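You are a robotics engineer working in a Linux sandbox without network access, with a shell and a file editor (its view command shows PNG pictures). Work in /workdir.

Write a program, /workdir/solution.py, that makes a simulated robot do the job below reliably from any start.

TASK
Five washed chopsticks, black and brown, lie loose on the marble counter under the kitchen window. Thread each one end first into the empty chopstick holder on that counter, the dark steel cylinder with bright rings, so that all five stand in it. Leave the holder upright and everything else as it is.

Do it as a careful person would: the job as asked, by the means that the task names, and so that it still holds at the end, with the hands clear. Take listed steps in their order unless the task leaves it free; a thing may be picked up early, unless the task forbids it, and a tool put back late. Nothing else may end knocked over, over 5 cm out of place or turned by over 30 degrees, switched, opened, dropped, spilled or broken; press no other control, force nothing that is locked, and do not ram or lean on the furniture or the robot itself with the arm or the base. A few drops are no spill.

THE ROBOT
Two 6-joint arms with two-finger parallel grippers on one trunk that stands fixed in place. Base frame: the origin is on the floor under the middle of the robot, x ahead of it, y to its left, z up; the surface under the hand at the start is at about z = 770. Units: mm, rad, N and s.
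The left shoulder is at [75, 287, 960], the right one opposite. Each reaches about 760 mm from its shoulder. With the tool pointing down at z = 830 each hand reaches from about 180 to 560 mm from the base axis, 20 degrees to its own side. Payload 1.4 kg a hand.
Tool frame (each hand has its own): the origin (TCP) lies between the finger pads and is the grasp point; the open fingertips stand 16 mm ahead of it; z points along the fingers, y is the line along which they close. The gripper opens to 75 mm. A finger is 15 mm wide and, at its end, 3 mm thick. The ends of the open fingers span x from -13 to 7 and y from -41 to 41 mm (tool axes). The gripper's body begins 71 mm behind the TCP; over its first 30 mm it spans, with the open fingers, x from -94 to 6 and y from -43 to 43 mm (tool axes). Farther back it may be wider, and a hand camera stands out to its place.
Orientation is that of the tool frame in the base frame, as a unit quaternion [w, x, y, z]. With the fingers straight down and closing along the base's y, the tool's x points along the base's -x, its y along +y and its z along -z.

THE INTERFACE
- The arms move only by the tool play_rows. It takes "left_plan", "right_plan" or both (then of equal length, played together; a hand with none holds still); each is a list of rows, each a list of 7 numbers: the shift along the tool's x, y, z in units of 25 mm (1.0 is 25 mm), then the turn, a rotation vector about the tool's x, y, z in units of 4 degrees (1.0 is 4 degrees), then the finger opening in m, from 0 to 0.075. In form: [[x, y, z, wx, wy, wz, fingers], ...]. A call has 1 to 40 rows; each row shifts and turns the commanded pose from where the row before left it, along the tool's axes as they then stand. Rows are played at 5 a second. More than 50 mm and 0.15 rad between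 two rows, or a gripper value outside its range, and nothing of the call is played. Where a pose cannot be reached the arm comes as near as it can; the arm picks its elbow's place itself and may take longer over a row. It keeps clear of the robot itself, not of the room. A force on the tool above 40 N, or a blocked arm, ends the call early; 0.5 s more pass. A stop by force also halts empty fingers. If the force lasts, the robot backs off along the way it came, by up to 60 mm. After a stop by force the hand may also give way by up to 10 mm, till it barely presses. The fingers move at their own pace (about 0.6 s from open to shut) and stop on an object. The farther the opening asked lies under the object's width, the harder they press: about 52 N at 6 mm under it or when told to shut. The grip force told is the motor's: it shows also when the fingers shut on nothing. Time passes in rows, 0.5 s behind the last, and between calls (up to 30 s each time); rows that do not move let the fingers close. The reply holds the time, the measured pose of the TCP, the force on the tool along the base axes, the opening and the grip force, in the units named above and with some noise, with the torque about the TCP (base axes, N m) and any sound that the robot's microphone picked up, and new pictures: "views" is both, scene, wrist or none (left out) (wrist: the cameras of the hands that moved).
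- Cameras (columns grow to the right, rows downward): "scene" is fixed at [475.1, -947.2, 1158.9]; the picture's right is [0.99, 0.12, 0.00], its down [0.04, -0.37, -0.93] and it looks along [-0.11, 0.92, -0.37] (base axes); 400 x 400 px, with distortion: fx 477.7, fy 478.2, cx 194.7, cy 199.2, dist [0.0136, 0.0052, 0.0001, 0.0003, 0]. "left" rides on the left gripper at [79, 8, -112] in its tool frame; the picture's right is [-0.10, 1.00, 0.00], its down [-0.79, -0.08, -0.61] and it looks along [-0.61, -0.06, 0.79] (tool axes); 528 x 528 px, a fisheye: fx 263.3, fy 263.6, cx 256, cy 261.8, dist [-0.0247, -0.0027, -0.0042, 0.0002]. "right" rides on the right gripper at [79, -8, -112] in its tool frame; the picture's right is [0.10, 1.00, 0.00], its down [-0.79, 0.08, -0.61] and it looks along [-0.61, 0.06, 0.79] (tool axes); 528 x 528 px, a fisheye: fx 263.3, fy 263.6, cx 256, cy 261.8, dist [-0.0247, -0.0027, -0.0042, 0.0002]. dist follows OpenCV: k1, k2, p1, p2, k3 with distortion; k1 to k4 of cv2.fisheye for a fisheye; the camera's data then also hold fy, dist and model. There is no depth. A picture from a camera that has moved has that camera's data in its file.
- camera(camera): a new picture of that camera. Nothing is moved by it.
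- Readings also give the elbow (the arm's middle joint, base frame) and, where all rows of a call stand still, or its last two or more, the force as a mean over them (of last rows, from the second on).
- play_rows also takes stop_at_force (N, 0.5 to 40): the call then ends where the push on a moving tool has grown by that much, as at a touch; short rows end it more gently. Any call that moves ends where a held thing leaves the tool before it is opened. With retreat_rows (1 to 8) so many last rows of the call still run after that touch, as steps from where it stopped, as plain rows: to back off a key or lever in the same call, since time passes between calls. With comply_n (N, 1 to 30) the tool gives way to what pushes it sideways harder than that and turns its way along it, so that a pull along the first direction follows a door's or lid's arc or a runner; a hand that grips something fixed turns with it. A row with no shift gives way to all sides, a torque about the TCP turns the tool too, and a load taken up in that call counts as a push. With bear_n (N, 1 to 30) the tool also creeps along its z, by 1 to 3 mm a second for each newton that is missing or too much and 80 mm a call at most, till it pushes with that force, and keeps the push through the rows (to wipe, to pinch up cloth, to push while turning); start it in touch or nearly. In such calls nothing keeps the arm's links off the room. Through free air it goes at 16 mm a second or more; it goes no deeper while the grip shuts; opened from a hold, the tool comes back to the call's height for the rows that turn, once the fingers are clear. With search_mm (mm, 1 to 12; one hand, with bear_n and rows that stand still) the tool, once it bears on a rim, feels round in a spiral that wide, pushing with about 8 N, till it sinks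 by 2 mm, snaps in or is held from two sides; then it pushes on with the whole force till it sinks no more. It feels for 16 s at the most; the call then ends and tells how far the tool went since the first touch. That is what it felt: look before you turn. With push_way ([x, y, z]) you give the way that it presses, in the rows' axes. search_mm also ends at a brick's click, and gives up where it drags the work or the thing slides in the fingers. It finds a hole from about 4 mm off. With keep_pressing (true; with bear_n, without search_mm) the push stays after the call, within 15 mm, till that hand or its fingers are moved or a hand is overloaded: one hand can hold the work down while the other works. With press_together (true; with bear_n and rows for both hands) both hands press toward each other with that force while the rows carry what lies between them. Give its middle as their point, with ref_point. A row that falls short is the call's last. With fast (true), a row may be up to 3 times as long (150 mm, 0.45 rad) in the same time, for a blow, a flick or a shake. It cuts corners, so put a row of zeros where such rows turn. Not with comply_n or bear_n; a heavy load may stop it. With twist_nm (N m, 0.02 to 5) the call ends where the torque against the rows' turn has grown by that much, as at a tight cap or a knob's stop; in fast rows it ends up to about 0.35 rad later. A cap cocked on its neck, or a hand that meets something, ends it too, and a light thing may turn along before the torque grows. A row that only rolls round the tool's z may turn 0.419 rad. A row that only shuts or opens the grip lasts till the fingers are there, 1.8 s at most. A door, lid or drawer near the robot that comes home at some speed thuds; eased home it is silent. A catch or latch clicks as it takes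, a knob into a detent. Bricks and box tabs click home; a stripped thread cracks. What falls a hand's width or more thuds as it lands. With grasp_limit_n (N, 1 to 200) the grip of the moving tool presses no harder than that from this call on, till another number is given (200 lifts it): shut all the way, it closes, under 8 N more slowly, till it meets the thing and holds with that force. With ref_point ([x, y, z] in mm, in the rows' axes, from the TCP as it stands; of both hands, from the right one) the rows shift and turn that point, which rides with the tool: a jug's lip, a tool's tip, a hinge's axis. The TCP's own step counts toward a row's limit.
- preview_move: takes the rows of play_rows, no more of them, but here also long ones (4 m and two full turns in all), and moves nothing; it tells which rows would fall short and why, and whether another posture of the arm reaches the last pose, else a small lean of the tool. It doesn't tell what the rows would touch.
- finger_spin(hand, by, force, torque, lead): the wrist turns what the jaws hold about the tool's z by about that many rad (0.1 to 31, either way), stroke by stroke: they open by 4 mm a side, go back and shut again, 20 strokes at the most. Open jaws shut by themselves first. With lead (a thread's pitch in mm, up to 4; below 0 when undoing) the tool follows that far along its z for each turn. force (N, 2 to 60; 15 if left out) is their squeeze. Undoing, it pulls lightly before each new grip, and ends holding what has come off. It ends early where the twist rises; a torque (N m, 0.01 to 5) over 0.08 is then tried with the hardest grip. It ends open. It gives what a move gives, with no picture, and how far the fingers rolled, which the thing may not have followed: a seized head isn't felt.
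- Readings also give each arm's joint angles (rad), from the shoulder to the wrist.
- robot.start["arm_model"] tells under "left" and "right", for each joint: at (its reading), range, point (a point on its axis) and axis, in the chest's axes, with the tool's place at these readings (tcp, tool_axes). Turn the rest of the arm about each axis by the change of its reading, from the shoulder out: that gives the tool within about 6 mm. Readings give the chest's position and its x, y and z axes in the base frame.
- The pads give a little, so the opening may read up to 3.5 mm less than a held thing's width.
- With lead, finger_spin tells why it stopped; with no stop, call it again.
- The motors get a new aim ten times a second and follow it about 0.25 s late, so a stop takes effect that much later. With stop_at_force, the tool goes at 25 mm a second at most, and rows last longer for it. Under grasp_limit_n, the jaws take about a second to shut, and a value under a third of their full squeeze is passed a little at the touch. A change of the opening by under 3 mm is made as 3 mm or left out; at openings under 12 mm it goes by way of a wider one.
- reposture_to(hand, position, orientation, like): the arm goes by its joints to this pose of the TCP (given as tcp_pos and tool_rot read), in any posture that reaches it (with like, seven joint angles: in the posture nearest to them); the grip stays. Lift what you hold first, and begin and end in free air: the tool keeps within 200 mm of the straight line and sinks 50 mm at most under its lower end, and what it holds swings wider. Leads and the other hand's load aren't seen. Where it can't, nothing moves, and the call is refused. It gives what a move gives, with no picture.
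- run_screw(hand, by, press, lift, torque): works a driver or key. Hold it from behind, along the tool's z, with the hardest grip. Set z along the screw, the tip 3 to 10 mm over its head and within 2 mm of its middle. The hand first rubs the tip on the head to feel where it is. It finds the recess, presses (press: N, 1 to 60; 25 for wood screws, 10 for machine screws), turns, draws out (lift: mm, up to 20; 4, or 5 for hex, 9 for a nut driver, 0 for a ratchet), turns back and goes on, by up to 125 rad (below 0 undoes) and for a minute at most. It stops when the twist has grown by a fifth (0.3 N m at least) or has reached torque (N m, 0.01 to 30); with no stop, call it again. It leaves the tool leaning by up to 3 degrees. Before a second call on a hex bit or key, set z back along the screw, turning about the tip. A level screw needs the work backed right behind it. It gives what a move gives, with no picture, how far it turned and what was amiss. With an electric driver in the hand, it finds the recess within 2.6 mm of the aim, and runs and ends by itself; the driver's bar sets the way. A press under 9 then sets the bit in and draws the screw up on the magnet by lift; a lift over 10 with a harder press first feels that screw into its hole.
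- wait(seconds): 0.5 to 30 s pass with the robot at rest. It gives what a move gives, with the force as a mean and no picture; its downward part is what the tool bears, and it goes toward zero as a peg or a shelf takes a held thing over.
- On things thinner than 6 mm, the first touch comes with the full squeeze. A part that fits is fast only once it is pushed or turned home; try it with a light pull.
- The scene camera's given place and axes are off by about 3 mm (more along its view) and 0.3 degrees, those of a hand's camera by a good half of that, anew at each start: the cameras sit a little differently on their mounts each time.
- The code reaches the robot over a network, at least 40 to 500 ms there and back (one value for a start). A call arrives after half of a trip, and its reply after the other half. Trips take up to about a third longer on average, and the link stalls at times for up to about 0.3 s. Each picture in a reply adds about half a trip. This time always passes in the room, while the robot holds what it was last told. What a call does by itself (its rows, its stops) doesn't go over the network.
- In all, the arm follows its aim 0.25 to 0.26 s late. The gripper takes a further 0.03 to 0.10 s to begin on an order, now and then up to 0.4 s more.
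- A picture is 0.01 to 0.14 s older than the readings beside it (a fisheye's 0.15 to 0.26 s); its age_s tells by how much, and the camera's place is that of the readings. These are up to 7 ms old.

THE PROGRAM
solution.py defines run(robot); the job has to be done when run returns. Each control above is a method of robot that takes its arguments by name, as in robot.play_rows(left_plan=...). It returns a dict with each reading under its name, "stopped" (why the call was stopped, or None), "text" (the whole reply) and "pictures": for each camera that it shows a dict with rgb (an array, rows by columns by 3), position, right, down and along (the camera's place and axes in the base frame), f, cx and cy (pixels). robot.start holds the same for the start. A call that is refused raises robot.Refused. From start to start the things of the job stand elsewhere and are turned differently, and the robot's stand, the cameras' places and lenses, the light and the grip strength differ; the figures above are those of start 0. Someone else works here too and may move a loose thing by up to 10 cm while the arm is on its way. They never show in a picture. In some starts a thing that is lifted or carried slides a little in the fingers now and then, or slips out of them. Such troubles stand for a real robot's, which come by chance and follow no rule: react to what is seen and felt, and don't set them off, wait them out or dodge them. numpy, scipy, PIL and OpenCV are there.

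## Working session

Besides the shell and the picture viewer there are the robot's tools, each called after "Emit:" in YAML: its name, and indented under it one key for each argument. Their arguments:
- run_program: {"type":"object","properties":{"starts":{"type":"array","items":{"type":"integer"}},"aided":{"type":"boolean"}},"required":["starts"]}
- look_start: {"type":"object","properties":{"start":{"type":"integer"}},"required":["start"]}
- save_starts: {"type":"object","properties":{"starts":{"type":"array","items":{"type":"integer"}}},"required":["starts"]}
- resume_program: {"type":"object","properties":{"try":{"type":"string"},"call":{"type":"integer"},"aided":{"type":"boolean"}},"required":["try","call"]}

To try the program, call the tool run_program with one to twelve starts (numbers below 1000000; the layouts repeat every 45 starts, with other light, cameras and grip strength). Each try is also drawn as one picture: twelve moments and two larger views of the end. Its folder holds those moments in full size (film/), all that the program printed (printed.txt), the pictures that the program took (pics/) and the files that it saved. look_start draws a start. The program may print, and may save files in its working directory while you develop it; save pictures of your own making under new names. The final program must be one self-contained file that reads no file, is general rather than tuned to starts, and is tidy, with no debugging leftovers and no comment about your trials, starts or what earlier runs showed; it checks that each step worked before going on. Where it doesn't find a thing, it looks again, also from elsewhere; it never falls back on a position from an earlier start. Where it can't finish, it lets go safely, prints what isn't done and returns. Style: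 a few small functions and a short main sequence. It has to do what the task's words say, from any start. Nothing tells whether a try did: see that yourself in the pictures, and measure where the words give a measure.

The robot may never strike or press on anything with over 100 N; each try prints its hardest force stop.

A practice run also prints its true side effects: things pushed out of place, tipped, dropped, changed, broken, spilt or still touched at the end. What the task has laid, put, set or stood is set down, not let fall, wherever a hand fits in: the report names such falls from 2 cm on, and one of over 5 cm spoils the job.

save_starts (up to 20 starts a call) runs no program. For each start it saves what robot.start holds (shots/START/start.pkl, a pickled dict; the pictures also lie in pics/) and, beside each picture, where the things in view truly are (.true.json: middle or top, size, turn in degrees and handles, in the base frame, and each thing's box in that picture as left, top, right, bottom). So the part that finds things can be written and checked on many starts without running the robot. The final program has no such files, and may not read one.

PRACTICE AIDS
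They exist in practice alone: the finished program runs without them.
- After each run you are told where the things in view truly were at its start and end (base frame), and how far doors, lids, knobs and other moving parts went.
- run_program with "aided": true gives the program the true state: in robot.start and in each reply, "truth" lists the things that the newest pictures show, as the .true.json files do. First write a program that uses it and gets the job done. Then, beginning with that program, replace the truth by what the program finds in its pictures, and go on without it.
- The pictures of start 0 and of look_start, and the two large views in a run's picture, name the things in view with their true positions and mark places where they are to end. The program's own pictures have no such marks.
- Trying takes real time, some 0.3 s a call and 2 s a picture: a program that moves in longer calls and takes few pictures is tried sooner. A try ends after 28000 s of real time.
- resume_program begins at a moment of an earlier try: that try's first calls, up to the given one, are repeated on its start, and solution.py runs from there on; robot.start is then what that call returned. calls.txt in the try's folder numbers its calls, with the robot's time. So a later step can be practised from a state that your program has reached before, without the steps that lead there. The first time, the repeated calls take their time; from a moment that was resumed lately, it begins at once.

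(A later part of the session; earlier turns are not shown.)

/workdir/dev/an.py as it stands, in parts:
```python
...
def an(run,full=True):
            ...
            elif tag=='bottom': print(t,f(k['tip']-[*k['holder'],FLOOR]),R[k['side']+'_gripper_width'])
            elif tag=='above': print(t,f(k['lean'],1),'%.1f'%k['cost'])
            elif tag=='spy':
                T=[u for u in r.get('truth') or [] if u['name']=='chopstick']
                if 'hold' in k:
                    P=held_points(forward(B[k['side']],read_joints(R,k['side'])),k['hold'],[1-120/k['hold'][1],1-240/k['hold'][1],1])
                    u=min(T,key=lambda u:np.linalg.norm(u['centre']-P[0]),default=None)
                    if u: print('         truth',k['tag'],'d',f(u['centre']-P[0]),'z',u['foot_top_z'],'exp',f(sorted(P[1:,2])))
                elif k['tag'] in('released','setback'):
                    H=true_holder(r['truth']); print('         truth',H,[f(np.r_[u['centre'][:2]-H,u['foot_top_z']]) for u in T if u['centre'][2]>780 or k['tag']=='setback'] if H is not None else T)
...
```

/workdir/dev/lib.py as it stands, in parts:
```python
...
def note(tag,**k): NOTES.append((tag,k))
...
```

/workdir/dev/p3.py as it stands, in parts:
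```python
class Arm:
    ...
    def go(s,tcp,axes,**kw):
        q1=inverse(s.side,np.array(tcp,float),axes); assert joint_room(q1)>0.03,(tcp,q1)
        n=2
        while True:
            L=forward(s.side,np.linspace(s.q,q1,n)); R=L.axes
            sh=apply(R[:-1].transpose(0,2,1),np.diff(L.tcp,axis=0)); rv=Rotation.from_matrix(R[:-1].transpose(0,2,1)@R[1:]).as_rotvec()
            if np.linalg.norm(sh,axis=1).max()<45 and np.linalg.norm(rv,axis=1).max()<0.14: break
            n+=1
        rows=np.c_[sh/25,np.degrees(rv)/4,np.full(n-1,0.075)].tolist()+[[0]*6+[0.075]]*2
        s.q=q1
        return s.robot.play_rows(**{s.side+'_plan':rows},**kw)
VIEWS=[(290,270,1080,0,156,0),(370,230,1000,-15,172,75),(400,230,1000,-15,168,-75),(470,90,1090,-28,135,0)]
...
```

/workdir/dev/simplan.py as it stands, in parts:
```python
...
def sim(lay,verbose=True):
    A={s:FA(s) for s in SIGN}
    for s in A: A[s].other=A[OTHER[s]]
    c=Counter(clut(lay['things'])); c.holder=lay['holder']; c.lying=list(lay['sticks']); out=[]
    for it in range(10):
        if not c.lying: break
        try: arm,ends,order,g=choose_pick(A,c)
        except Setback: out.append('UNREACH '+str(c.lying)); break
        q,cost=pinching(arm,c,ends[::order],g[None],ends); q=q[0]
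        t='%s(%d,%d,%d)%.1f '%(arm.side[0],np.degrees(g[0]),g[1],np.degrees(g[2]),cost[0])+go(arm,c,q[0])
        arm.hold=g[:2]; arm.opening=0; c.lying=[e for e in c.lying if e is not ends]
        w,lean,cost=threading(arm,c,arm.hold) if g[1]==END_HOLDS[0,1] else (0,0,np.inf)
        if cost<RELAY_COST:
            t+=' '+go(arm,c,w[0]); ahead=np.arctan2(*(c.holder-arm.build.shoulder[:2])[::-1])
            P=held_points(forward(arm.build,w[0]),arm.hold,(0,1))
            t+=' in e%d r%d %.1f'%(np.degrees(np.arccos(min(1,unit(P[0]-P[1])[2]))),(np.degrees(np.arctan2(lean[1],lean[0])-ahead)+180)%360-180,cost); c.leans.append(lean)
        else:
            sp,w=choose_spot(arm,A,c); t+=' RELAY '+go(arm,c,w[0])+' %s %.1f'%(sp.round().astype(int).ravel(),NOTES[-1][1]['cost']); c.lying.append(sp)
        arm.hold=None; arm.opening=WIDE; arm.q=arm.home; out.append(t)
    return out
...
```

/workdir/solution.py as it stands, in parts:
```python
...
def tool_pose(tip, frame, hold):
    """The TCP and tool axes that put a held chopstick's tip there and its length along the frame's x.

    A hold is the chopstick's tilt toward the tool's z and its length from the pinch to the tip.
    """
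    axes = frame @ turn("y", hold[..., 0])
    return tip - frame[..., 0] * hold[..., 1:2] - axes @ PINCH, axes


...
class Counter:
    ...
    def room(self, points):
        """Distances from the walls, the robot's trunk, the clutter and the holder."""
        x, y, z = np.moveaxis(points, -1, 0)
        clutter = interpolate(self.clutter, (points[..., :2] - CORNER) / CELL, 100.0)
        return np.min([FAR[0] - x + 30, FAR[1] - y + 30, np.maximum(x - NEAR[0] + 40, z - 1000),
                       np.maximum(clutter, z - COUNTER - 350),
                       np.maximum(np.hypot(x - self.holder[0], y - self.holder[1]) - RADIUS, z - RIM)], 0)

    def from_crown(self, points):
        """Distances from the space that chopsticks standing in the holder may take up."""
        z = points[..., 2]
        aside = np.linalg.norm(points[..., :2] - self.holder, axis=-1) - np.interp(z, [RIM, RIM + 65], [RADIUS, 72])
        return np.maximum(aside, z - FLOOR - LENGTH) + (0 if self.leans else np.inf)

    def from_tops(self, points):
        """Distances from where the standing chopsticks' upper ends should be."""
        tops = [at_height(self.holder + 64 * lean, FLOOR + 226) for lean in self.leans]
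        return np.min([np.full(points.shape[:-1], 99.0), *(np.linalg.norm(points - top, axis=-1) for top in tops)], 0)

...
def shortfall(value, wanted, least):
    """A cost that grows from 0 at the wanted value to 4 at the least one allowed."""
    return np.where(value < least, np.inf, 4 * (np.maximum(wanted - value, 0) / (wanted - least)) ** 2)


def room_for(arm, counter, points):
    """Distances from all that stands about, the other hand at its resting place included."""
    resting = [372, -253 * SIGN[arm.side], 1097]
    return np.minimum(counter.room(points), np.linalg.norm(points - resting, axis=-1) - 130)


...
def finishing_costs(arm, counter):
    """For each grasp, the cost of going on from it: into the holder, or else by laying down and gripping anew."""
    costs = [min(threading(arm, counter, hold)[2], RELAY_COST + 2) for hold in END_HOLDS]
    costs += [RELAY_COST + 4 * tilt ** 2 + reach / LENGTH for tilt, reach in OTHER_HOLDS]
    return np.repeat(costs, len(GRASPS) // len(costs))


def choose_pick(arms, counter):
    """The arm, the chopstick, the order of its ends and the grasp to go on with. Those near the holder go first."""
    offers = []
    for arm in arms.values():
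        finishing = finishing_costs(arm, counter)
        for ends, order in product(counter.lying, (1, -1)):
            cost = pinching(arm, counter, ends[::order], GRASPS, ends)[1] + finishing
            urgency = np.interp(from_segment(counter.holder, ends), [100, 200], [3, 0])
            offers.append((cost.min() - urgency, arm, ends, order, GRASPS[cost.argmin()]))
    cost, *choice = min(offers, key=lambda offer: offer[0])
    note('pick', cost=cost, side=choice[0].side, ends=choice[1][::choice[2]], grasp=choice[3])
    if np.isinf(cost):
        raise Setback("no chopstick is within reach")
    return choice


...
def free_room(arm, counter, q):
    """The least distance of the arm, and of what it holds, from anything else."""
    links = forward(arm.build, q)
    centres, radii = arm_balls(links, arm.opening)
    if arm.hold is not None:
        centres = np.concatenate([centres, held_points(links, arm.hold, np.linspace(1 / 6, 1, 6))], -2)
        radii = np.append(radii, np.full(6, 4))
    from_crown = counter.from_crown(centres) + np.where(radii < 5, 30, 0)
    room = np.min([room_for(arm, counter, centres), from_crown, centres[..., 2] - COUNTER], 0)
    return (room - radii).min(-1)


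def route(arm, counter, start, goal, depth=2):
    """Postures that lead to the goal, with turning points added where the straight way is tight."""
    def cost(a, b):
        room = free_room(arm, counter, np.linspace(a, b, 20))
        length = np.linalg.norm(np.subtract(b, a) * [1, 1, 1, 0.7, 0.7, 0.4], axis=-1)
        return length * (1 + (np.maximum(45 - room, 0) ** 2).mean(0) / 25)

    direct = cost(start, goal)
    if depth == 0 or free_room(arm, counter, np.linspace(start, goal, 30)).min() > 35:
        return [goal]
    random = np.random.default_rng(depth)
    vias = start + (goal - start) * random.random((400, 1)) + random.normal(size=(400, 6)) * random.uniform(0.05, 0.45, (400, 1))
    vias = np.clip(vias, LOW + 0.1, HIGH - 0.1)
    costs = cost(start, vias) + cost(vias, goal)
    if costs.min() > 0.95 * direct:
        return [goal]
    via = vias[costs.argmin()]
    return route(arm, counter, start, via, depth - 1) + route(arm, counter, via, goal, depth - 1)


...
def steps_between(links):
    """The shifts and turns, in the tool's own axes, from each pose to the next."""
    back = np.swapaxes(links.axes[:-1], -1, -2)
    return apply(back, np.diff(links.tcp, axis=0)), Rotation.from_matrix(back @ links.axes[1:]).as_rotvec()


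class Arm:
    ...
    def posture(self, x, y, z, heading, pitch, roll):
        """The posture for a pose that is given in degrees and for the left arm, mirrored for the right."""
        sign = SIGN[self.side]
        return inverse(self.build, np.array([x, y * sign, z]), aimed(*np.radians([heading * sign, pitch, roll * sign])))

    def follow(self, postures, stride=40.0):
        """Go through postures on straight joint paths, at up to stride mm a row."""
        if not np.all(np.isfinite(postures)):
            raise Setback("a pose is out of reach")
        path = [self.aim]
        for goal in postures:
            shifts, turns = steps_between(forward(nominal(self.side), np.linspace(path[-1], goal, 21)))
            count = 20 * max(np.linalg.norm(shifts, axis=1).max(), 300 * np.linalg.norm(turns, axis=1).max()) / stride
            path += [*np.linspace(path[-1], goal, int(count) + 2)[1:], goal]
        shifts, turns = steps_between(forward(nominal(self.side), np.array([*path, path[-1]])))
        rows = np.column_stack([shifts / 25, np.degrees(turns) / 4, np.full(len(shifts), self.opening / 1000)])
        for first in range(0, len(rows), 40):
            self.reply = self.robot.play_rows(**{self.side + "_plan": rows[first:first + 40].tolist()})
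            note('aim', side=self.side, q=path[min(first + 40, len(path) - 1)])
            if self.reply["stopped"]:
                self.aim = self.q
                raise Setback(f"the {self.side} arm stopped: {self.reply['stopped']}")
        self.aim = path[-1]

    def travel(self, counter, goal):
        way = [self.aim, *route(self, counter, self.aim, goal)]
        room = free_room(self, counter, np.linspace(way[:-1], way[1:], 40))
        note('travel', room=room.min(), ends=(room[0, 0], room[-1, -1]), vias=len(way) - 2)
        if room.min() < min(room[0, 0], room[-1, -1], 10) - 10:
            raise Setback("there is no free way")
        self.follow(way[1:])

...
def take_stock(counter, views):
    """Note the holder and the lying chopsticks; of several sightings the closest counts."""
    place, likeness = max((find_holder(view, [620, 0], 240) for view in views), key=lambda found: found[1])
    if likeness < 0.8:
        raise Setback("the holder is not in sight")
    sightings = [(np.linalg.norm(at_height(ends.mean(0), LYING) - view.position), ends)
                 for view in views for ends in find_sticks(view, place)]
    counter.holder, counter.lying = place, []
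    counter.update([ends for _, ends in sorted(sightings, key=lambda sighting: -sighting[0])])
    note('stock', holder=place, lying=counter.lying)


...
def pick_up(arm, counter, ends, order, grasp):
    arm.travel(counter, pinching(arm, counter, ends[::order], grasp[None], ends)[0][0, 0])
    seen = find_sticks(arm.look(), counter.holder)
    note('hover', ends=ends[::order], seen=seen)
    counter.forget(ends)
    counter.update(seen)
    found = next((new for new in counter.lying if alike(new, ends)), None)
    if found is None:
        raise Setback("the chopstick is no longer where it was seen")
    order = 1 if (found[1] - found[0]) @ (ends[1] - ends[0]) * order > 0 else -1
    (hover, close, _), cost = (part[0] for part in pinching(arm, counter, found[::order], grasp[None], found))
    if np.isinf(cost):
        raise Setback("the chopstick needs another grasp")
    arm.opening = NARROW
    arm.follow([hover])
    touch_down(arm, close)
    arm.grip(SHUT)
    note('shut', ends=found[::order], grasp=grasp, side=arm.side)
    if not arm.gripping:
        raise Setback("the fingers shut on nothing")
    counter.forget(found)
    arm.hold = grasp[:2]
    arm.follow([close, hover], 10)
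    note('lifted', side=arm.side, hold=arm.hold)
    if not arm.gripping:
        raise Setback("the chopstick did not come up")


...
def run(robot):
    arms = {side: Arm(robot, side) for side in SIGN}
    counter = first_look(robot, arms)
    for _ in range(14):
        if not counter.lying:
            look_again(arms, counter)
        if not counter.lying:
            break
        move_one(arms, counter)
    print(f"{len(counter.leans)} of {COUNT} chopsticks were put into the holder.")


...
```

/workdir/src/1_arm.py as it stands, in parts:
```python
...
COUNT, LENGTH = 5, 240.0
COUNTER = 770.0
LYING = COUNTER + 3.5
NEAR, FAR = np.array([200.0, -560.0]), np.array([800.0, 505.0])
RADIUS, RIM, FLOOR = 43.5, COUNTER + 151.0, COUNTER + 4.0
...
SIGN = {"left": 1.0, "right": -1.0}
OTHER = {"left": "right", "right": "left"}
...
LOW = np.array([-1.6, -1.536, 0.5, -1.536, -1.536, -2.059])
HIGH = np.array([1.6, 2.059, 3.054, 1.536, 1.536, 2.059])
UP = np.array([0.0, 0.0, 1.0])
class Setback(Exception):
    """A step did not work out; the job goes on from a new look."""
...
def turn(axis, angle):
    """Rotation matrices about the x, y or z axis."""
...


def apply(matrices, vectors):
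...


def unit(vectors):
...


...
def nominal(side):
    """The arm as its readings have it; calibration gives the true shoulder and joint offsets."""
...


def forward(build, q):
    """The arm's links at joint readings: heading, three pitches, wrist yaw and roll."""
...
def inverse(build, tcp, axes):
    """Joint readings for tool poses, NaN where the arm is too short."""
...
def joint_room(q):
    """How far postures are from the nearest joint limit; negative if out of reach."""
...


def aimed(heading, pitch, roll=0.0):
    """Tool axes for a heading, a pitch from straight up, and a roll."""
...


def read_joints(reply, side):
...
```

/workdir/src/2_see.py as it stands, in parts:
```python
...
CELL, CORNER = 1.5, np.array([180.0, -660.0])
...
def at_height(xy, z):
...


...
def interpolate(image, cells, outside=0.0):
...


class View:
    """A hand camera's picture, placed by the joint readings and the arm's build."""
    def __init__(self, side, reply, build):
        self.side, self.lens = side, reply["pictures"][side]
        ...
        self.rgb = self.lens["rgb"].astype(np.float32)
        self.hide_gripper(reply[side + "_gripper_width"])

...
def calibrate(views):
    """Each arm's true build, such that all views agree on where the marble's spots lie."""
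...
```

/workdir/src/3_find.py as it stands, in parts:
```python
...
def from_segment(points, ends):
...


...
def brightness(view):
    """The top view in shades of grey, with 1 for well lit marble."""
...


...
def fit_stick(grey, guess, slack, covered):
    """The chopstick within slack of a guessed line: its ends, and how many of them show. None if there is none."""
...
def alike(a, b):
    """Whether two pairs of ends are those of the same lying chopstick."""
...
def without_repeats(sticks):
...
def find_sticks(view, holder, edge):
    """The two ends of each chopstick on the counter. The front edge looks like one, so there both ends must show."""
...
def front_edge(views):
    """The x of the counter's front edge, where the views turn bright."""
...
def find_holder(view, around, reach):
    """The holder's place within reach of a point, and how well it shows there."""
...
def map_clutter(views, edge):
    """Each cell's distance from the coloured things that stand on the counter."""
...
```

```bash
cd /workdir && cat > src/4_plan.py <<'E'


# ---------------------------------------------------------------- planning

PINCH = np.array([-3.0, 0.0, 13.0])
WIDE, NARROW, LOOSE, SHUT = 75.0, 28.0, 18.0, 0.0
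FINGER_BALLS = np.array([[-3, 2, 8, 9], [-8, 6, -14, 15], [-30, 8, -28, 14], [-10, 12, -45, 20], [-52, 12, -48, 18]])
BODY_BALLS = np.array([[-14, 28, -80, 26], [-74, 28, -80, 26], [-44, 0, -125, 40], [35, 0, -122, 14], [79, 0, -118, 28]])
END_REACH = LENGTH - 22
END_HOLDS = np.array([[np.radians(tilt), END_REACH] for tilt in (5, 15, 25)])
OTHER_HOLDS = np.array(list(product(np.radians([-35, -20, -5, 10]), [215, 170, 120, 75, 35])))
GRASPS = np.array([[*hold, roll] for hold in (*END_HOLDS, *OTHER_HOLDS) for roll in np.radians(np.arange(-24, 25, 8))])
HOVER, CLOSE = 60.0, 22.0
RELEASE_LEAN, RELAY_COST = np.radians(12), 10.0


def tool_pose(tip, frame, hold):
    """The TCP and tool axes that put a held chopstick's tip there and its length along the frame's x.

    A hold is the chopstick's tilt toward the tool's z and its length from the pinch to the tip.
    A grasp is a hold and the hand's roll about the lying chopstick.
    """
    axes = frame @ turn("y", hold[..., 0])
    return tip - frame[..., 0] * hold[..., 1:2] - axes @ PINCH, axes


def held_points(links, hold):
    """Points along the held chopstick, from its tip on."""
    local = PINCH + np.outer(hold[1] - np.linspace(0, LENGTH, 7), [np.cos(hold[0]), 0, np.sin(hold[0])])
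    return links.tcp[..., None, :] + local @ np.swapaxes(links.axes, -1, -2)


def arm_balls(links, opening):
    """Centres and radii of balls that cover the hand, the wrist's motors and the forearm."""
    hand = np.vstack([FINGER_BALLS + [0, opening / 2, 0, 0], BODY_BALLS])
    hand = np.vstack([hand, hand[hand[:, 1] > 0] * [1, -1, 1, 1]])
    arm = np.stack([links.wrist, links.wrist - 65 * links.wrist_axes[..., 0], links.forearm_end,
                    0.7 * links.forearm_end + 0.3 * links.elbow], -2)
    centres = links.tcp[..., None, :] + hand[:, :3] @ np.swapaxes(links.axes, -1, -2)
    return np.concatenate([centres, arm], -2), np.append(hand[:, 3], [44, 44, 48, 40])


class Counter:
    """What is known of the counter: its edge, the clutter, the holder, and the chopsticks lying and standing."""

    def __init__(self, edge, clutter):
        self.edge, self.clutter = edge, clutter
        self.holder = UNSEEN
        self.lying, self.leans = [], []

    def room(self, points):
        """Distances from the walls, the robot's trunk, the clutter and the holder."""
        x, y, z = np.moveaxis(points, -1, 0)
        clutter = interpolate(self.clutter, (points[..., :2] - CORNER) / CELL, 100.0)
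        return np.min([FAR[0] - x + 30, FAR[1] - y + 30, np.maximum(x - NEAR[0] + 40, z - 1000),
                       np.maximum(clutter, z - COUNTER - 350),
                       np.maximum(np.hypot(x - self.holder[0], y - self.holder[1]) - RADIUS, z - RIM)], 0)

    def from_crown(self, points):
        """Distances from the space that chopsticks standing in the holder may take up."""
        z = points[..., 2]
        aside = np.linalg.norm(points[..., :2] - self.holder, axis=-1) - np.interp(z, [RIM, RIM + 65], [RADIUS, 72])
        return np.maximum(aside, z - FLOOR - LENGTH) + (0 if self.leans else np.inf)

    def from_tops(self, points):
        """Distances from where the standing chopsticks' upper ends should be."""
        tops = [at_height(self.holder + 64 * lean, FLOOR + 226) for lean in self.leans]
        return np.min([np.full(points.shape[:-1], 99.0), *(np.linalg.norm(points - top, axis=-1) for top in tops)], 0)

    def from_lying(self, points, but=None):
        others = [from_segment(points[..., :2], ends) for ends in self.lying if ends is not but]
        return np.min([np.full(points.shape[:-1], 99.0), *others], 0)


def shortfall(value, wanted, least):
    """A cost that grows from 0 at the wanted value to 4 at the least one allowed."""
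    return np.where(value < least, np.inf, 4 * (np.maximum(wanted - value, 0) / (wanted - least)) ** 2)


def room_for(arm, counter, points):
    """Distances from all that stands about, the other hand at its resting place included."""
    resting = [372, -253 * SIGN[arm.side], 1097]
    return np.minimum(counter.room(points), np.linalg.norm(points - resting, axis=-1) - 130)


def strain(arm, counter, ways, opening, crown=True):
    """The cost of ways (rows of postures) for coming near joint limits, obstacles, and ways that failed."""
    cost = shortfall(joint_room(ways).min(-1), 0.2, 0.03)
    fit = np.isfinite(cost)
    centres, radii = arm_balls(forward(arm.build, ways[fit]), opening)
    cost[fit] += shortfall((room_for(arm, counter, centres) - radii).min((-2, -1)), 35, 6)
    cost[fit] += sum(4.0 * (np.linalg.norm(ways[fit][:, -1] - goal, axis=-1) < 0.25) for goal in arm.failed)
    if crown:
        cost[fit] += np.minimum(shortfall((counter.from_crown(centres) - radii).min((-2, -1)), 20, -20), 10)
    return cost


def pinching(arm, counter, ends, grasps, but=None):
    """Ways (hovering, close, pressed down) and costs for grasps of a chopstick whose second end is the tip."""
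    along, roll = ends[..., 1, :] - ends[..., 0, :], grasps[..., 2]
    frame = turn("z", np.arctan2(along[..., 1], along[..., 0])) @ turn("x", np.pi + roll)
    tcp, axes = tool_pose(at_height(ends[..., 1, :], LYING), frame, grasps)
    inward = unit(at_height(arm.build.shoulder[:2] - tcp[..., :2], 0.0))
    ways = np.stack([inverse(arm.build, tcp + up * UP + back * inward, axes)
                     for up, back in ((HOVER, 20), (CLOSE, 0), (-12, 0))], -2)
    pinch = tcp + axes @ PINCH
    footing = pinch[..., 0] + np.where(roll == 0, 0.5, -0.5) * NARROW * np.abs(axes[..., 0, 1]) - counter.edge
    return ways, (strain(arm, counter, ways, NARROW) + shortfall(counter.from_lying(pinch, but), 40, 0)
                  + shortfall(footing, 25, 4) + 1.5 * (roll / np.radians(16)) ** 2)


def threading(arm, counter, hold):
    """The best way into the holder, from above its mouth to its floor, with the last lean and the cost.

    The chopstick may enter leaning toward the robot, which saves reach, and is then swung over.
    """
    ahead = np.arctan2(*(counter.holder - arm.build.shoulder[:2])[::-1])
    heading, entry, release = np.radians(list(product((-25, 0, 25), (0, 12, 24, 34), range(-160, 181, 20)))).T
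    last = turn("z", ahead + release)[..., 0]
    first = -entry[:, None] * turn("z", ahead)[:, 0]
    postures = []
    for height, swing in ((RIM + 100, 0), (RIM + 25, 0), (RIM - 20, 0), (RIM - 50, 0.45), (RIM - 80, 0.8),
                          (FLOOR + 40, 1), (FLOOR - 10, 1)):
        lean = (1 - swing) * first + swing * RELEASE_LEAN * last
        frame = Rotation.from_rotvec(np.cross(UP, lean)).as_matrix() @ aimed(ahead + heading, np.pi / 2)
        tip = at_height(counter.holder, height) + max(height - RIM, 0) * lean - 18 * swing * last
        postures.append(inverse(arm.build, *tool_pose(tip, frame, hold)))
    ways = np.stack(postures, -2)
    cost = strain(arm, counter, ways, LOOSE, crown=False) + 2 * entry + heading ** 2 + 0.5 * release ** 2
    centres, radii = arm_balls(forward(arm.build, np.nan_to_num(ways[:, -1])), SHUT)
    cost += shortfall((counter.from_tops(centres) - radii).min(-1), 35, -60) * 4
    cost += sum(np.maximum(last[:, :2] @ lean - 0.9, 0) * 3 for lean in counter.leans)
    best = cost.argmin()
    return ways[best], last[best, :2], cost[best] + 2 * (END_HOLDS[-1, 0] - hold[0])


def finishing_costs(arm, counter):
    """For each grasp, the cost of going on from it: into the holder, or else by laying down and gripping anew."""
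    costs = [min(threading(arm, counter, hold)[2], RELAY_COST) for hold in END_HOLDS]
    costs += [RELAY_COST - 2 + 4 * tilt ** 2 + abs(reach - LENGTH / 2) / LENGTH for tilt, reach in OTHER_HOLDS]
    return np.repeat(costs, len(GRASPS) // len(costs))


def choose_pick(arms, counter):
    """The arm, the chopstick, the order of its ends and the grasp to go on with. Those near the holder go first."""
    offers = []
    for arm in arms.values():
        finishing = finishing_costs(arm, counter)
        for ends, order in product(counter.lying, (1, -1)):
            cost = pinching(arm, counter, ends[::order], GRASPS, ends)[1] + finishing
            urgency = np.interp(from_segment(counter.holder, ends), [100, 200], [3, 0])
            offers.append((cost.min() - urgency, arm, ends, order, GRASPS[cost.argmin()]))
    cost, *choice = min(offers, key=lambda offer: offer[0])
    note('pick', cost=cost, side=choice[0].side, ends=choice[1][::choice[2]], grasp=choice[3])
    if np.isinf(cost):
        raise Setback("no chopstick is within reach")
    return choice


def choose_spot(arm, arms, counter):
    """A free spot to lay the held chopstick on, from where it can be threaded, and the way to it."""
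    x, y, yaw = np.array(list(product(range(380, 501, 40), range(-300, 301, 40), np.radians(range(0, 360, 20))))).T
    along = turn("z", yaw)[:, None, :2, 0]
    points = np.column_stack([x, y])[:, None] + np.linspace(-0.5, 0.5, 13)[:, None] * LENGTH * along
    spots = points[:, [0, -1]]
    ways, cost = pinching(arm, counter, spots, np.append(arm.hold, 0.0))
    cost += shortfall(counter.from_lying(points).min(1), 60, 20) + shortfall(points[..., 0].min(1) - counter.edge, 50, 0)
    cost += shortfall(counter.room(at_height(points, LYING)).min(1), 90, 30)
    level = np.column_stack([END_HOLDS, np.zeros(len(END_HOLDS))])
    cost += np.min([(pinching(taker, counter, spots[:, None, ::order], level)[1]
                     + [threading(taker, counter, hold)[2] for hold in END_HOLDS]).min(1).clip(0, 30)
                    for taker, order in product(arms.values(), (1, -1))], 0)
    cost += np.linalg.norm(np.nan_to_num(ways[:, 0]) - arm.q, axis=1) / 2
    note('spot', cost=cost.min(), ends=spots[cost.argmin()])
    if np.isinf(cost.min()):
        raise Setback("there is no free spot for the chopstick")
    return spots[cost.argmin()], ways[cost.argmin()]


def free_room(arm, counter, q):
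    """The least distance of the arm, and of what it holds, from anything else."""
    links = forward(arm.build, q)
    centres, radii = arm_balls(links, arm.opening)
    if arm.hold is not None:
        centres, radii = np.concatenate([centres, held_points(links, arm.hold)], -2), np.append(radii, np.full(7, 4))
    from_crown = counter.from_crown(centres) + np.where(radii < 5, 30, 0)
    room = np.min([room_for(arm, counter, centres), from_crown, centres[..., 2] - COUNTER], 0)
    return (room - radii).min(-1)


def route(arm, counter, start, goal, depth=2):
    """Postures that lead to the goal, with turning points added where the straight way is tight."""
    def cost(a, b):
        room = free_room(arm, counter, np.linspace(a, b, 20))
        length = np.linalg.norm(np.subtract(b, a) * [1, 1, 1, 0.7, 0.7, 0.4], axis=-1)
        return length * (1 + (np.maximum(45 - room, 0) ** 2).mean(0) / 25)

    if depth == 0 or free_room(arm, counter, np.linspace(start, goal, 30)).min() > 35:
        return [goal]
    vias = RANDOM.normal(start + (goal - start) * RANDOM.random((400, 1)), RANDOM.uniform(0.05, 0.45, (400, 1)))
    vias = np.clip(vias, LOW + 0.1, HIGH - 0.1)
    costs = cost(start, vias) + cost(vias, goal)
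    if costs.min() > 0.95 * cost(start, goal):
        return [goal]
    via = vias[costs.argmin()]
    return route(arm, counter, start, via, depth - 1) + route(arm, counter, via, goal, depth - 1)
E
sed -i 's/^RELEASE_LEAN, RELAY_COST = .*/&\nUNSEEN = np.array([1e4, 0.0])\nRANDOM = np.random.default_rng(0)/' src/4_plan.py
cat > src/5_do.py <<'E'


# ---------------------------------------------------------------- moving

REST = (420, 210, 1040, -42, 125, 0)
LOOKOUTS = ((290, 270, 1080, 0, 156, 0), (370, 230, 1000, -15, 172, 75), (400, 230, 1000, -15, 168, -75),
            (470, 90, 1090, -28, 135, 0), REST)
FARTHER_LOOKOUTS = ((540, 230, 1100, 0, 135, 0), (400, 330, 1150, 25, 130, 0))


def steps_between(links):
    """The shifts and turns, in the tool's own axes, from each pose to the next."""
    back = np.swapaxes(links.axes[:-1], -1, -2)
    return apply(back, np.diff(links.tcp, axis=0)), Rotation.from_matrix(back @ links.axes[1:]).as_rotvec()


class Arm:
    """One arm: where it was last sent, what it reads, how it holds a chopstick, and the way in that it is on."""

    def __init__(self, robot, side):
        self.robot, self.side, self.build = robot, side, nominal(side)
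        self.reply, self.opening, self.hold = robot.start, WIDE, None
        self.aim, self.way, self.failed = self.q, None, []

    @property
    def q(self):
        return read_joints(self.reply, self.side)

    @property
    def links(self):
        return forward(self.build, self.q)

    @property
    def gripping(self):
        return self.opening == SHUT and 1.2 < self.reply[self.side + "_gripper_width"] < 9

    def posture(self, x, y, z, heading, pitch, roll):
        """The posture for a pose that is given in degrees and for the left arm, mirrored for the right."""
        sign = SIGN[self.side]
        return inverse(self.build, np.array([x, y * sign, z]), aimed(*np.radians([heading * sign, pitch, roll * sign])))

    def call(self, control, **arguments):
        try:
            self.reply = getattr(self.robot, control)(**arguments)
        except self.robot.Refused as refusal:
            raise Setback(f"the {self.side} arm refused: {refusal}") from refusal
        if self.reply["stopped"]:
            self.aim = self.q
            raise Setback(f"the {self.side} arm stopped: {self.reply['stopped']}")

    def follow(self, postures, stride=40.0):
        """Go through postures on straight joint paths, at up to stride mm a row."""
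        if not np.all(np.isfinite(postures)):
            raise Setback("a pose is out of reach")
        path = [self.aim]
        for goal in postures:
            shifts, turns = steps_between(forward(nominal(self.side), np.linspace(path[-1], goal, 21)))
            count = 20 * max(np.linalg.norm(shifts, axis=1).max(), 300 * np.linalg.norm(turns, axis=1).max()) / stride
            path += [*np.linspace(path[-1], goal, int(count) + 2)[1:], goal]
        path.append(path[-1])
        shifts, turns = steps_between(forward(nominal(self.side), np.array(path)))
        rows = np.column_stack([shifts / 25, np.degrees(turns) / 4, np.full(len(shifts), self.opening / 1000)])
        for first in range(0, len(rows), 40):
            self.call("play_rows", **{self.side + "_plan": rows[first:first + 40].tolist()})
            self.aim = path[min(first + 40, len(rows))]
            note('aim', side=self.side, q=self.aim)

    def reaim(self):
        """Send the arm to its aim outright, since a stop leaves the start of the next rows uncertain."""
        hand = forward(nominal(self.side), self.aim)
        self.call("reposture_to", hand=self.side, position=hand.tcp.tolist(),
                  orientation=np.roll(Rotation.from_matrix(hand.axes).as_quat(), 1).tolist())

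    def travel(self, counter, goal):
        way = [self.aim, *route(self, counter, self.aim, goal)]
        room = free_room(self, counter, np.linspace(way[:-1], way[1:], 40))
        note('travel', room=room.min(), ends=(room[0, 0], room[-1, -1]), vias=len(way) - 2)
        if room.min() < min(room[0, 0], room[-1, -1], 10) - 10:
            raise Setback("there is no free way")
        self.way = None
        self.follow(way[1:])

    def approach(self, counter, way):
        """Go to the start of a way in. It counts as failed until it is left in good order."""
        self.failed.append(way[-1])
        self.travel(counter, way[0])
        self.way = way

    def back_out(self):
        if self.way is not None:
            nearest = np.linalg.norm(self.way - self.q, axis=1).argmin()
            self.follow(self.way[max(nearest - 1, 0)::-1], 12)
            self.way = None

    def succeeded(self):
        self.failed.pop()
        self.way = None

    def shift(self, *moves, stride=12.0):
        hand = forward(self.build, self.aim)
        self.follow([inverse(self.build, hand.tcp + by, hand.axes) for by in np.cumsum(moves, 0)], stride)

    def lower_to_touch(self, step, expected):
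        """Step down until the hand no longer follows; returns how far above the expected height that is.

        Well above that height it takes a second step to tell a touch from the joints' friction.
        """
        stalls = 0
        while stalls <= (self.links.tcp[2] > expected + 12) and self.links.tcp[2] > expected - 25:
            height = self.links.tcp[2]
            self.shift(-step * UP)
            stalls = stalls + 1 if height - self.links.tcp[2] < 0.35 * step else 0
        return self.links.tcp[2] - expected

    def grip(self, opening):
        self.opening = opening
        self.follow([self.aim, self.aim])

    def look(self):
        return View(self.side, {**self.reply, **self.robot.camera(camera=self.side)}, self.build)


# ---------------------------------------------------------------- the job

def first_look(robot, arms):
    """Look the counter over with both hands and calibrate the arms on the pictures."""
    views = [View(side, robot.start, nominal(side)) for side in arms]
    for arm in arms.values():
        arm.follow([arm.posture(*LOOKOUTS[0])])
    for arm, pose in product(arms.values(), LOOKOUTS):
        arm.follow([arm.posture(*pose)])
        views.append(arm.look())
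    for side, build in calibrate(views).items():
        arms[side].build = build
    return views


def take_stock(counter, views):
    """Note the holder and the lying chopsticks. Those seen only once count while some are missing."""
    place, likeness = max((find_holder(view, [620, 0], 240) for view in views), key=lambda found: found[1])
    if likeness < 0.8:
        raise Setback("the holder is not in sight")
    seen = [(np.linalg.norm(at_height(ends.mean(0), LYING) - view.position), ends)
            for view in views for ends in find_sticks(view, place, counter.edge)]
    sticks = without_repeats([ends for _, ends in sorted(seen, key=lambda sighting: sighting[0])])
    support = np.array([sum(alike(ends, other) for _, other in seen) for ends in sticks])
    keep = max(np.sum(support > 1), COUNT - len(counter.leans))
    counter.holder, counter.lying = place, [sticks[i] for i in np.argsort(-support)[:keep]]
    note('stock', holder=place, lying=counter.lying, support=support)


def look_again(arms, counter, poses):
    views = []
    for arm, pose in product(arms.values(), poses):
        arm.travel(counter, arm.posture(*pose))
        views.append(arm.look())
    take_stock(counter, views)


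def holder_stayed(watcher, counter):
    """Look at the holder and note its place; tells whether it was seen where it was thought to be."""
    place, likeness = find_holder(watcher.look(), counter.holder, 130)
    if likeness < 0.8:
        return False
    moved, counter.holder = np.linalg.norm(place - counter.holder), place
    return moved < 10


def touch_down(arm):
    """From hovering, come close, correct the sideways miss and go down until the fingertips touch the counter."""
    arm.follow([arm.way[1]], 12)
    wanted = forward(arm.build, arm.way[1]).tcp
    miss = wanted - arm.links.tcp
    if np.linalg.norm(miss[:2]) > 14:
        raise Setback("something is in the hand's way")
    arm.shift(at_height(miss[:2], miss[2] + 4 - CLOSE), stride=6)
    height = arm.lower_to_touch(6, wanted[2] - CLOSE)
    note('touch', miss=miss, off=arm.links.tcp - wanted + CLOSE * UP)
    if abs(height) > 15:
        raise Setback("the fingers did not meet the counter")


def pick_up(counter, arm, ends, order, grasp):
    arm.approach(counter, pinching(arm, counter, ends[::order], grasp[None], ends)[0][0])
    counter.lying = [other for other in counter.lying if other is not ends]
    view = arm.look()
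    found = fit_stick(brightness(view), ends[::order], 12, partial(behind_holder, view, counter.holder))
    note('hover', ends=ends[::order], seen=[found.ends] if found else [])
    if not found:
        raise Setback("the chopstick is no longer where it was seen")
    ways, costs = pinching(arm, counter, found.ends, grasp[None])
    if np.isinf(costs[0]):
        raise Setback("the chopstick needs another grasp")
    arm.opening, arm.way = NARROW, ways[0]
    arm.follow(arm.way[:1])
    touch_down(arm)
    arm.grip(SHUT)
    note('shut', ends=found.ends, grasp=grasp, side=arm.side)
    if not arm.gripping:
        raise Setback("the fingers did not shut on one chopstick")
    arm.hold = grasp[:2]
    arm.follow(arm.way[1::-1], 10)
    note('lifted', side=arm.side, hold=arm.hold)
    if not arm.gripping:
        raise Setback("the chopstick did not come up")
    arm.succeeded()


def lay_down(arm, arms, counter):
    spot, way = choose_spot(arm, arms, counter)
    arm.approach(counter, way)
    touch_down(arm)
    arm.hold = None
    arm.grip(NARROW)
    counter.lying.append(spot)
    arm.follow(way[1::-1], 12)
    arm.succeeded()
    note('laid', ends=spot)


def thread_in(arm, watcher, counter, way, lean):
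    arm.approach(counter, way)
    note('above', side=arm.side, hold=arm.hold, way=way, lean=lean, cost=0)
    if not holder_stayed(watcher, counter):
        raise Setback("the holder is not where it was")
    arm.follow(way[1:3], 14)
    note('entered', side=arm.side, hold=arm.hold)
    if not holder_stayed(watcher, counter):
        raise Setback("the holder is not where it was")
    arm.follow(way[3:-1], 12)
    height = arm.lower_to_touch(8, forward(arm.build, way[-1]).tcp[2] + 10)
    note('bottom', side=arm.side, hold=arm.hold, tip=held_points(arm.links, arm.hold)[0], holder=counter.holder)
    if height > 30 or not arm.gripping:
        raise Setback("the chopstick did not reach the holder's floor")
    arm.hold = None
    counter.leans.append(lean)
    arm.grip(LOOSE)
    back = unit(at_height(arm.links.axes[:2, 2], 0.0))
    arm.shift(-25 * back + 25 * UP, -35 * back + 45 * UP)
    arm.succeeded()
    note('released', side=arm.side)


def go_to_rest(arm, counter):
    arm.opening, arm.hold = WIDE, None
    arm.travel(counter, arm.posture(*REST))


def deliver(arm, arms, counter):
    """Bring the held chopstick into the holder, or else to a spot from where it can get there."""
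    watcher = arms[OTHER[arm.side]]
    holder_stayed(watcher, counter)
    way, lean, cost = threading(arm, counter, arm.hold)
    if arm.hold[1] == END_REACH and cost < RELAY_COST:
        thread_in(arm, watcher, counter, way, lean)
    else:
        lay_down(arm, arms, counter)
    go_to_rest(arm, counter)


def recover(arms, counter):
    """After a setback, bring the hands into free air. Unless a chopstick is still held, a new look is due."""
    for arm in arms.values():
        if arm.opening == SHUT and (arm.hold is None or not arm.gripping):
            arm.hold = None
            arm.grip(NARROW)
        arm.back_out()
        arm.reaim()
    if all(arm.hold is None for arm in arms.values()):
        counter.lying = []
        for arm in arms.values():
            go_to_rest(arm, counter)


def next_step(arms, counter):
    """Do what is due; tells whether any work is left."""
    for arm in arms.values():
        if arm.hold is not None:
            deliver(arm, arms, counter)
            return True
    if counter.lying:
        pick_up(counter, *choose_pick(arms, counter))
        return True
    look_again(arms, counter, LOOKOUTS)
    if not counter.lying and len(counter.leans) < COUNT:
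        look_again(arms, counter, FARTHER_LOOKOUTS + LOOKOUTS)
    return bool(counter.lying)


def run(robot):
    arms = {side: Arm(robot, side) for side in SIGN}
    views = first_look(robot, arms)
    edge = front_edge(views)
    counter = Counter(edge, map_clutter(views, edge))
    step = partial(take_stock, counter, views)
    for _ in range(60):
        try:
            if step() is False:
                break
            step = partial(next_step, arms, counter)
        except Setback as setback:
            print("Setback:", setback)
            note('setback', why=str(setback))
            step = partial(recover, arms, counter)
    print(f"{len(counter.leans)} of {COUNT} chopsticks were put into the holder.")
E
cat dev/simplan.py
```

```text
exec(open('dev/lib.py').read())
LAY=pickle.load(open('dev/lay.pkl','rb'))
class FA:
    def __init__(s,side):
        s.side=side; s.build=nominal(side); s.hold=None; s.opening=WIDE; g=SIGN[side]
        s.home=s.q=inverse(s.build,np.array([420,210*g,1040.]),aimed(*np.radians([-42*g,125,0])))
def clut(th):
    b=[t['centre'][:2] for t in th if t['name']=='cooking oil bottle'] or [[430,500]]
    b=np.array(b[0]); return np.minimum(np.linalg.norm(GRID-b,axis=-1)-70,np.linalg.norm(GRID-b-[255,-30],axis=-1)-85)
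def go(arm,c,goal):
    w=[arm.q]+route(arm,c,arm.q,goal); r=min(free_room(arm,c,np.linspace(a,b,50)).min() for a,b in zip(w,w[1:])); e=min(free_room(arm,c,np.array([w[0],w[-1]])))
    arm.q=goal; return '%d:%d/%d'%(len(w)-2,r,e)
def sim(lay,verbose=True):
    A={s:FA(s) for s in SIGN}
    for s in A: A[s].other=A[OTHER[s]]
    c=Counter(clut(lay['things'])); c.holder=lay['holder']; c.lying=list(lay['sticks']); out=[]
    for it in range(10):
        if not c.lying: break
        try: arm,ends,order,g=choose_pick(A,c)
        except Setback: out.append('UNREACH '+str(c.lying)); break
        q,cost=pinching(arm,c,ends[::order],g[None],ends); q=q[0]
        t='%s(%d,%d,%d)%.1f '%(arm.side[0],np.degrees(g[0]),g[1],np.degrees(g[2]),cost[0])+go(arm,c,q[0])
        arm.hold=g[:2]; arm.opening=0; c.lying=[e for e in c.lying if e is not ends]
        w,lean,cost=threading(arm,c,arm.hold) if g[1]==END_HOLDS[0,1] else (0,0,np.inf)
        if cost<RELAY_COST:
            t+=' '+go(arm,c,w[0]); ahead=np.arctan2(*(c.holder-arm.build.shoulder[:2])[::-1])
            P=held_points(forward(arm.build,w[0]),arm.hold,(0,1))
            t+=' in e%d r%d %.1f'%(np.degrees(np.arccos(min(1,unit(P[0]-P[1])[2]))),(np.degrees(np.arctan2(lean[1],lean[0])-ahead)+180)%360-180,cost); c.leans.append(lean)
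        else:
            sp,w=choose_spot(arm,A,c); t+=' RELAY '+go(arm,c,w[0])+' %s %.1f'%(sp.round().astype(int).ravel(),NOTES[-1][1]['cost']); c.lying.append(sp)
        arm.hold=None; arm.opening=WIDE; arm.q=arm.home; out.append(t)
    return out
if __name__=='__main__':
  print(FA('left').q)
  for s in range(30):
    t=time.time(); o=sim(LAY[s]); print(s,' | '.join(o),'%.0fs'%(time.time()-t))
```

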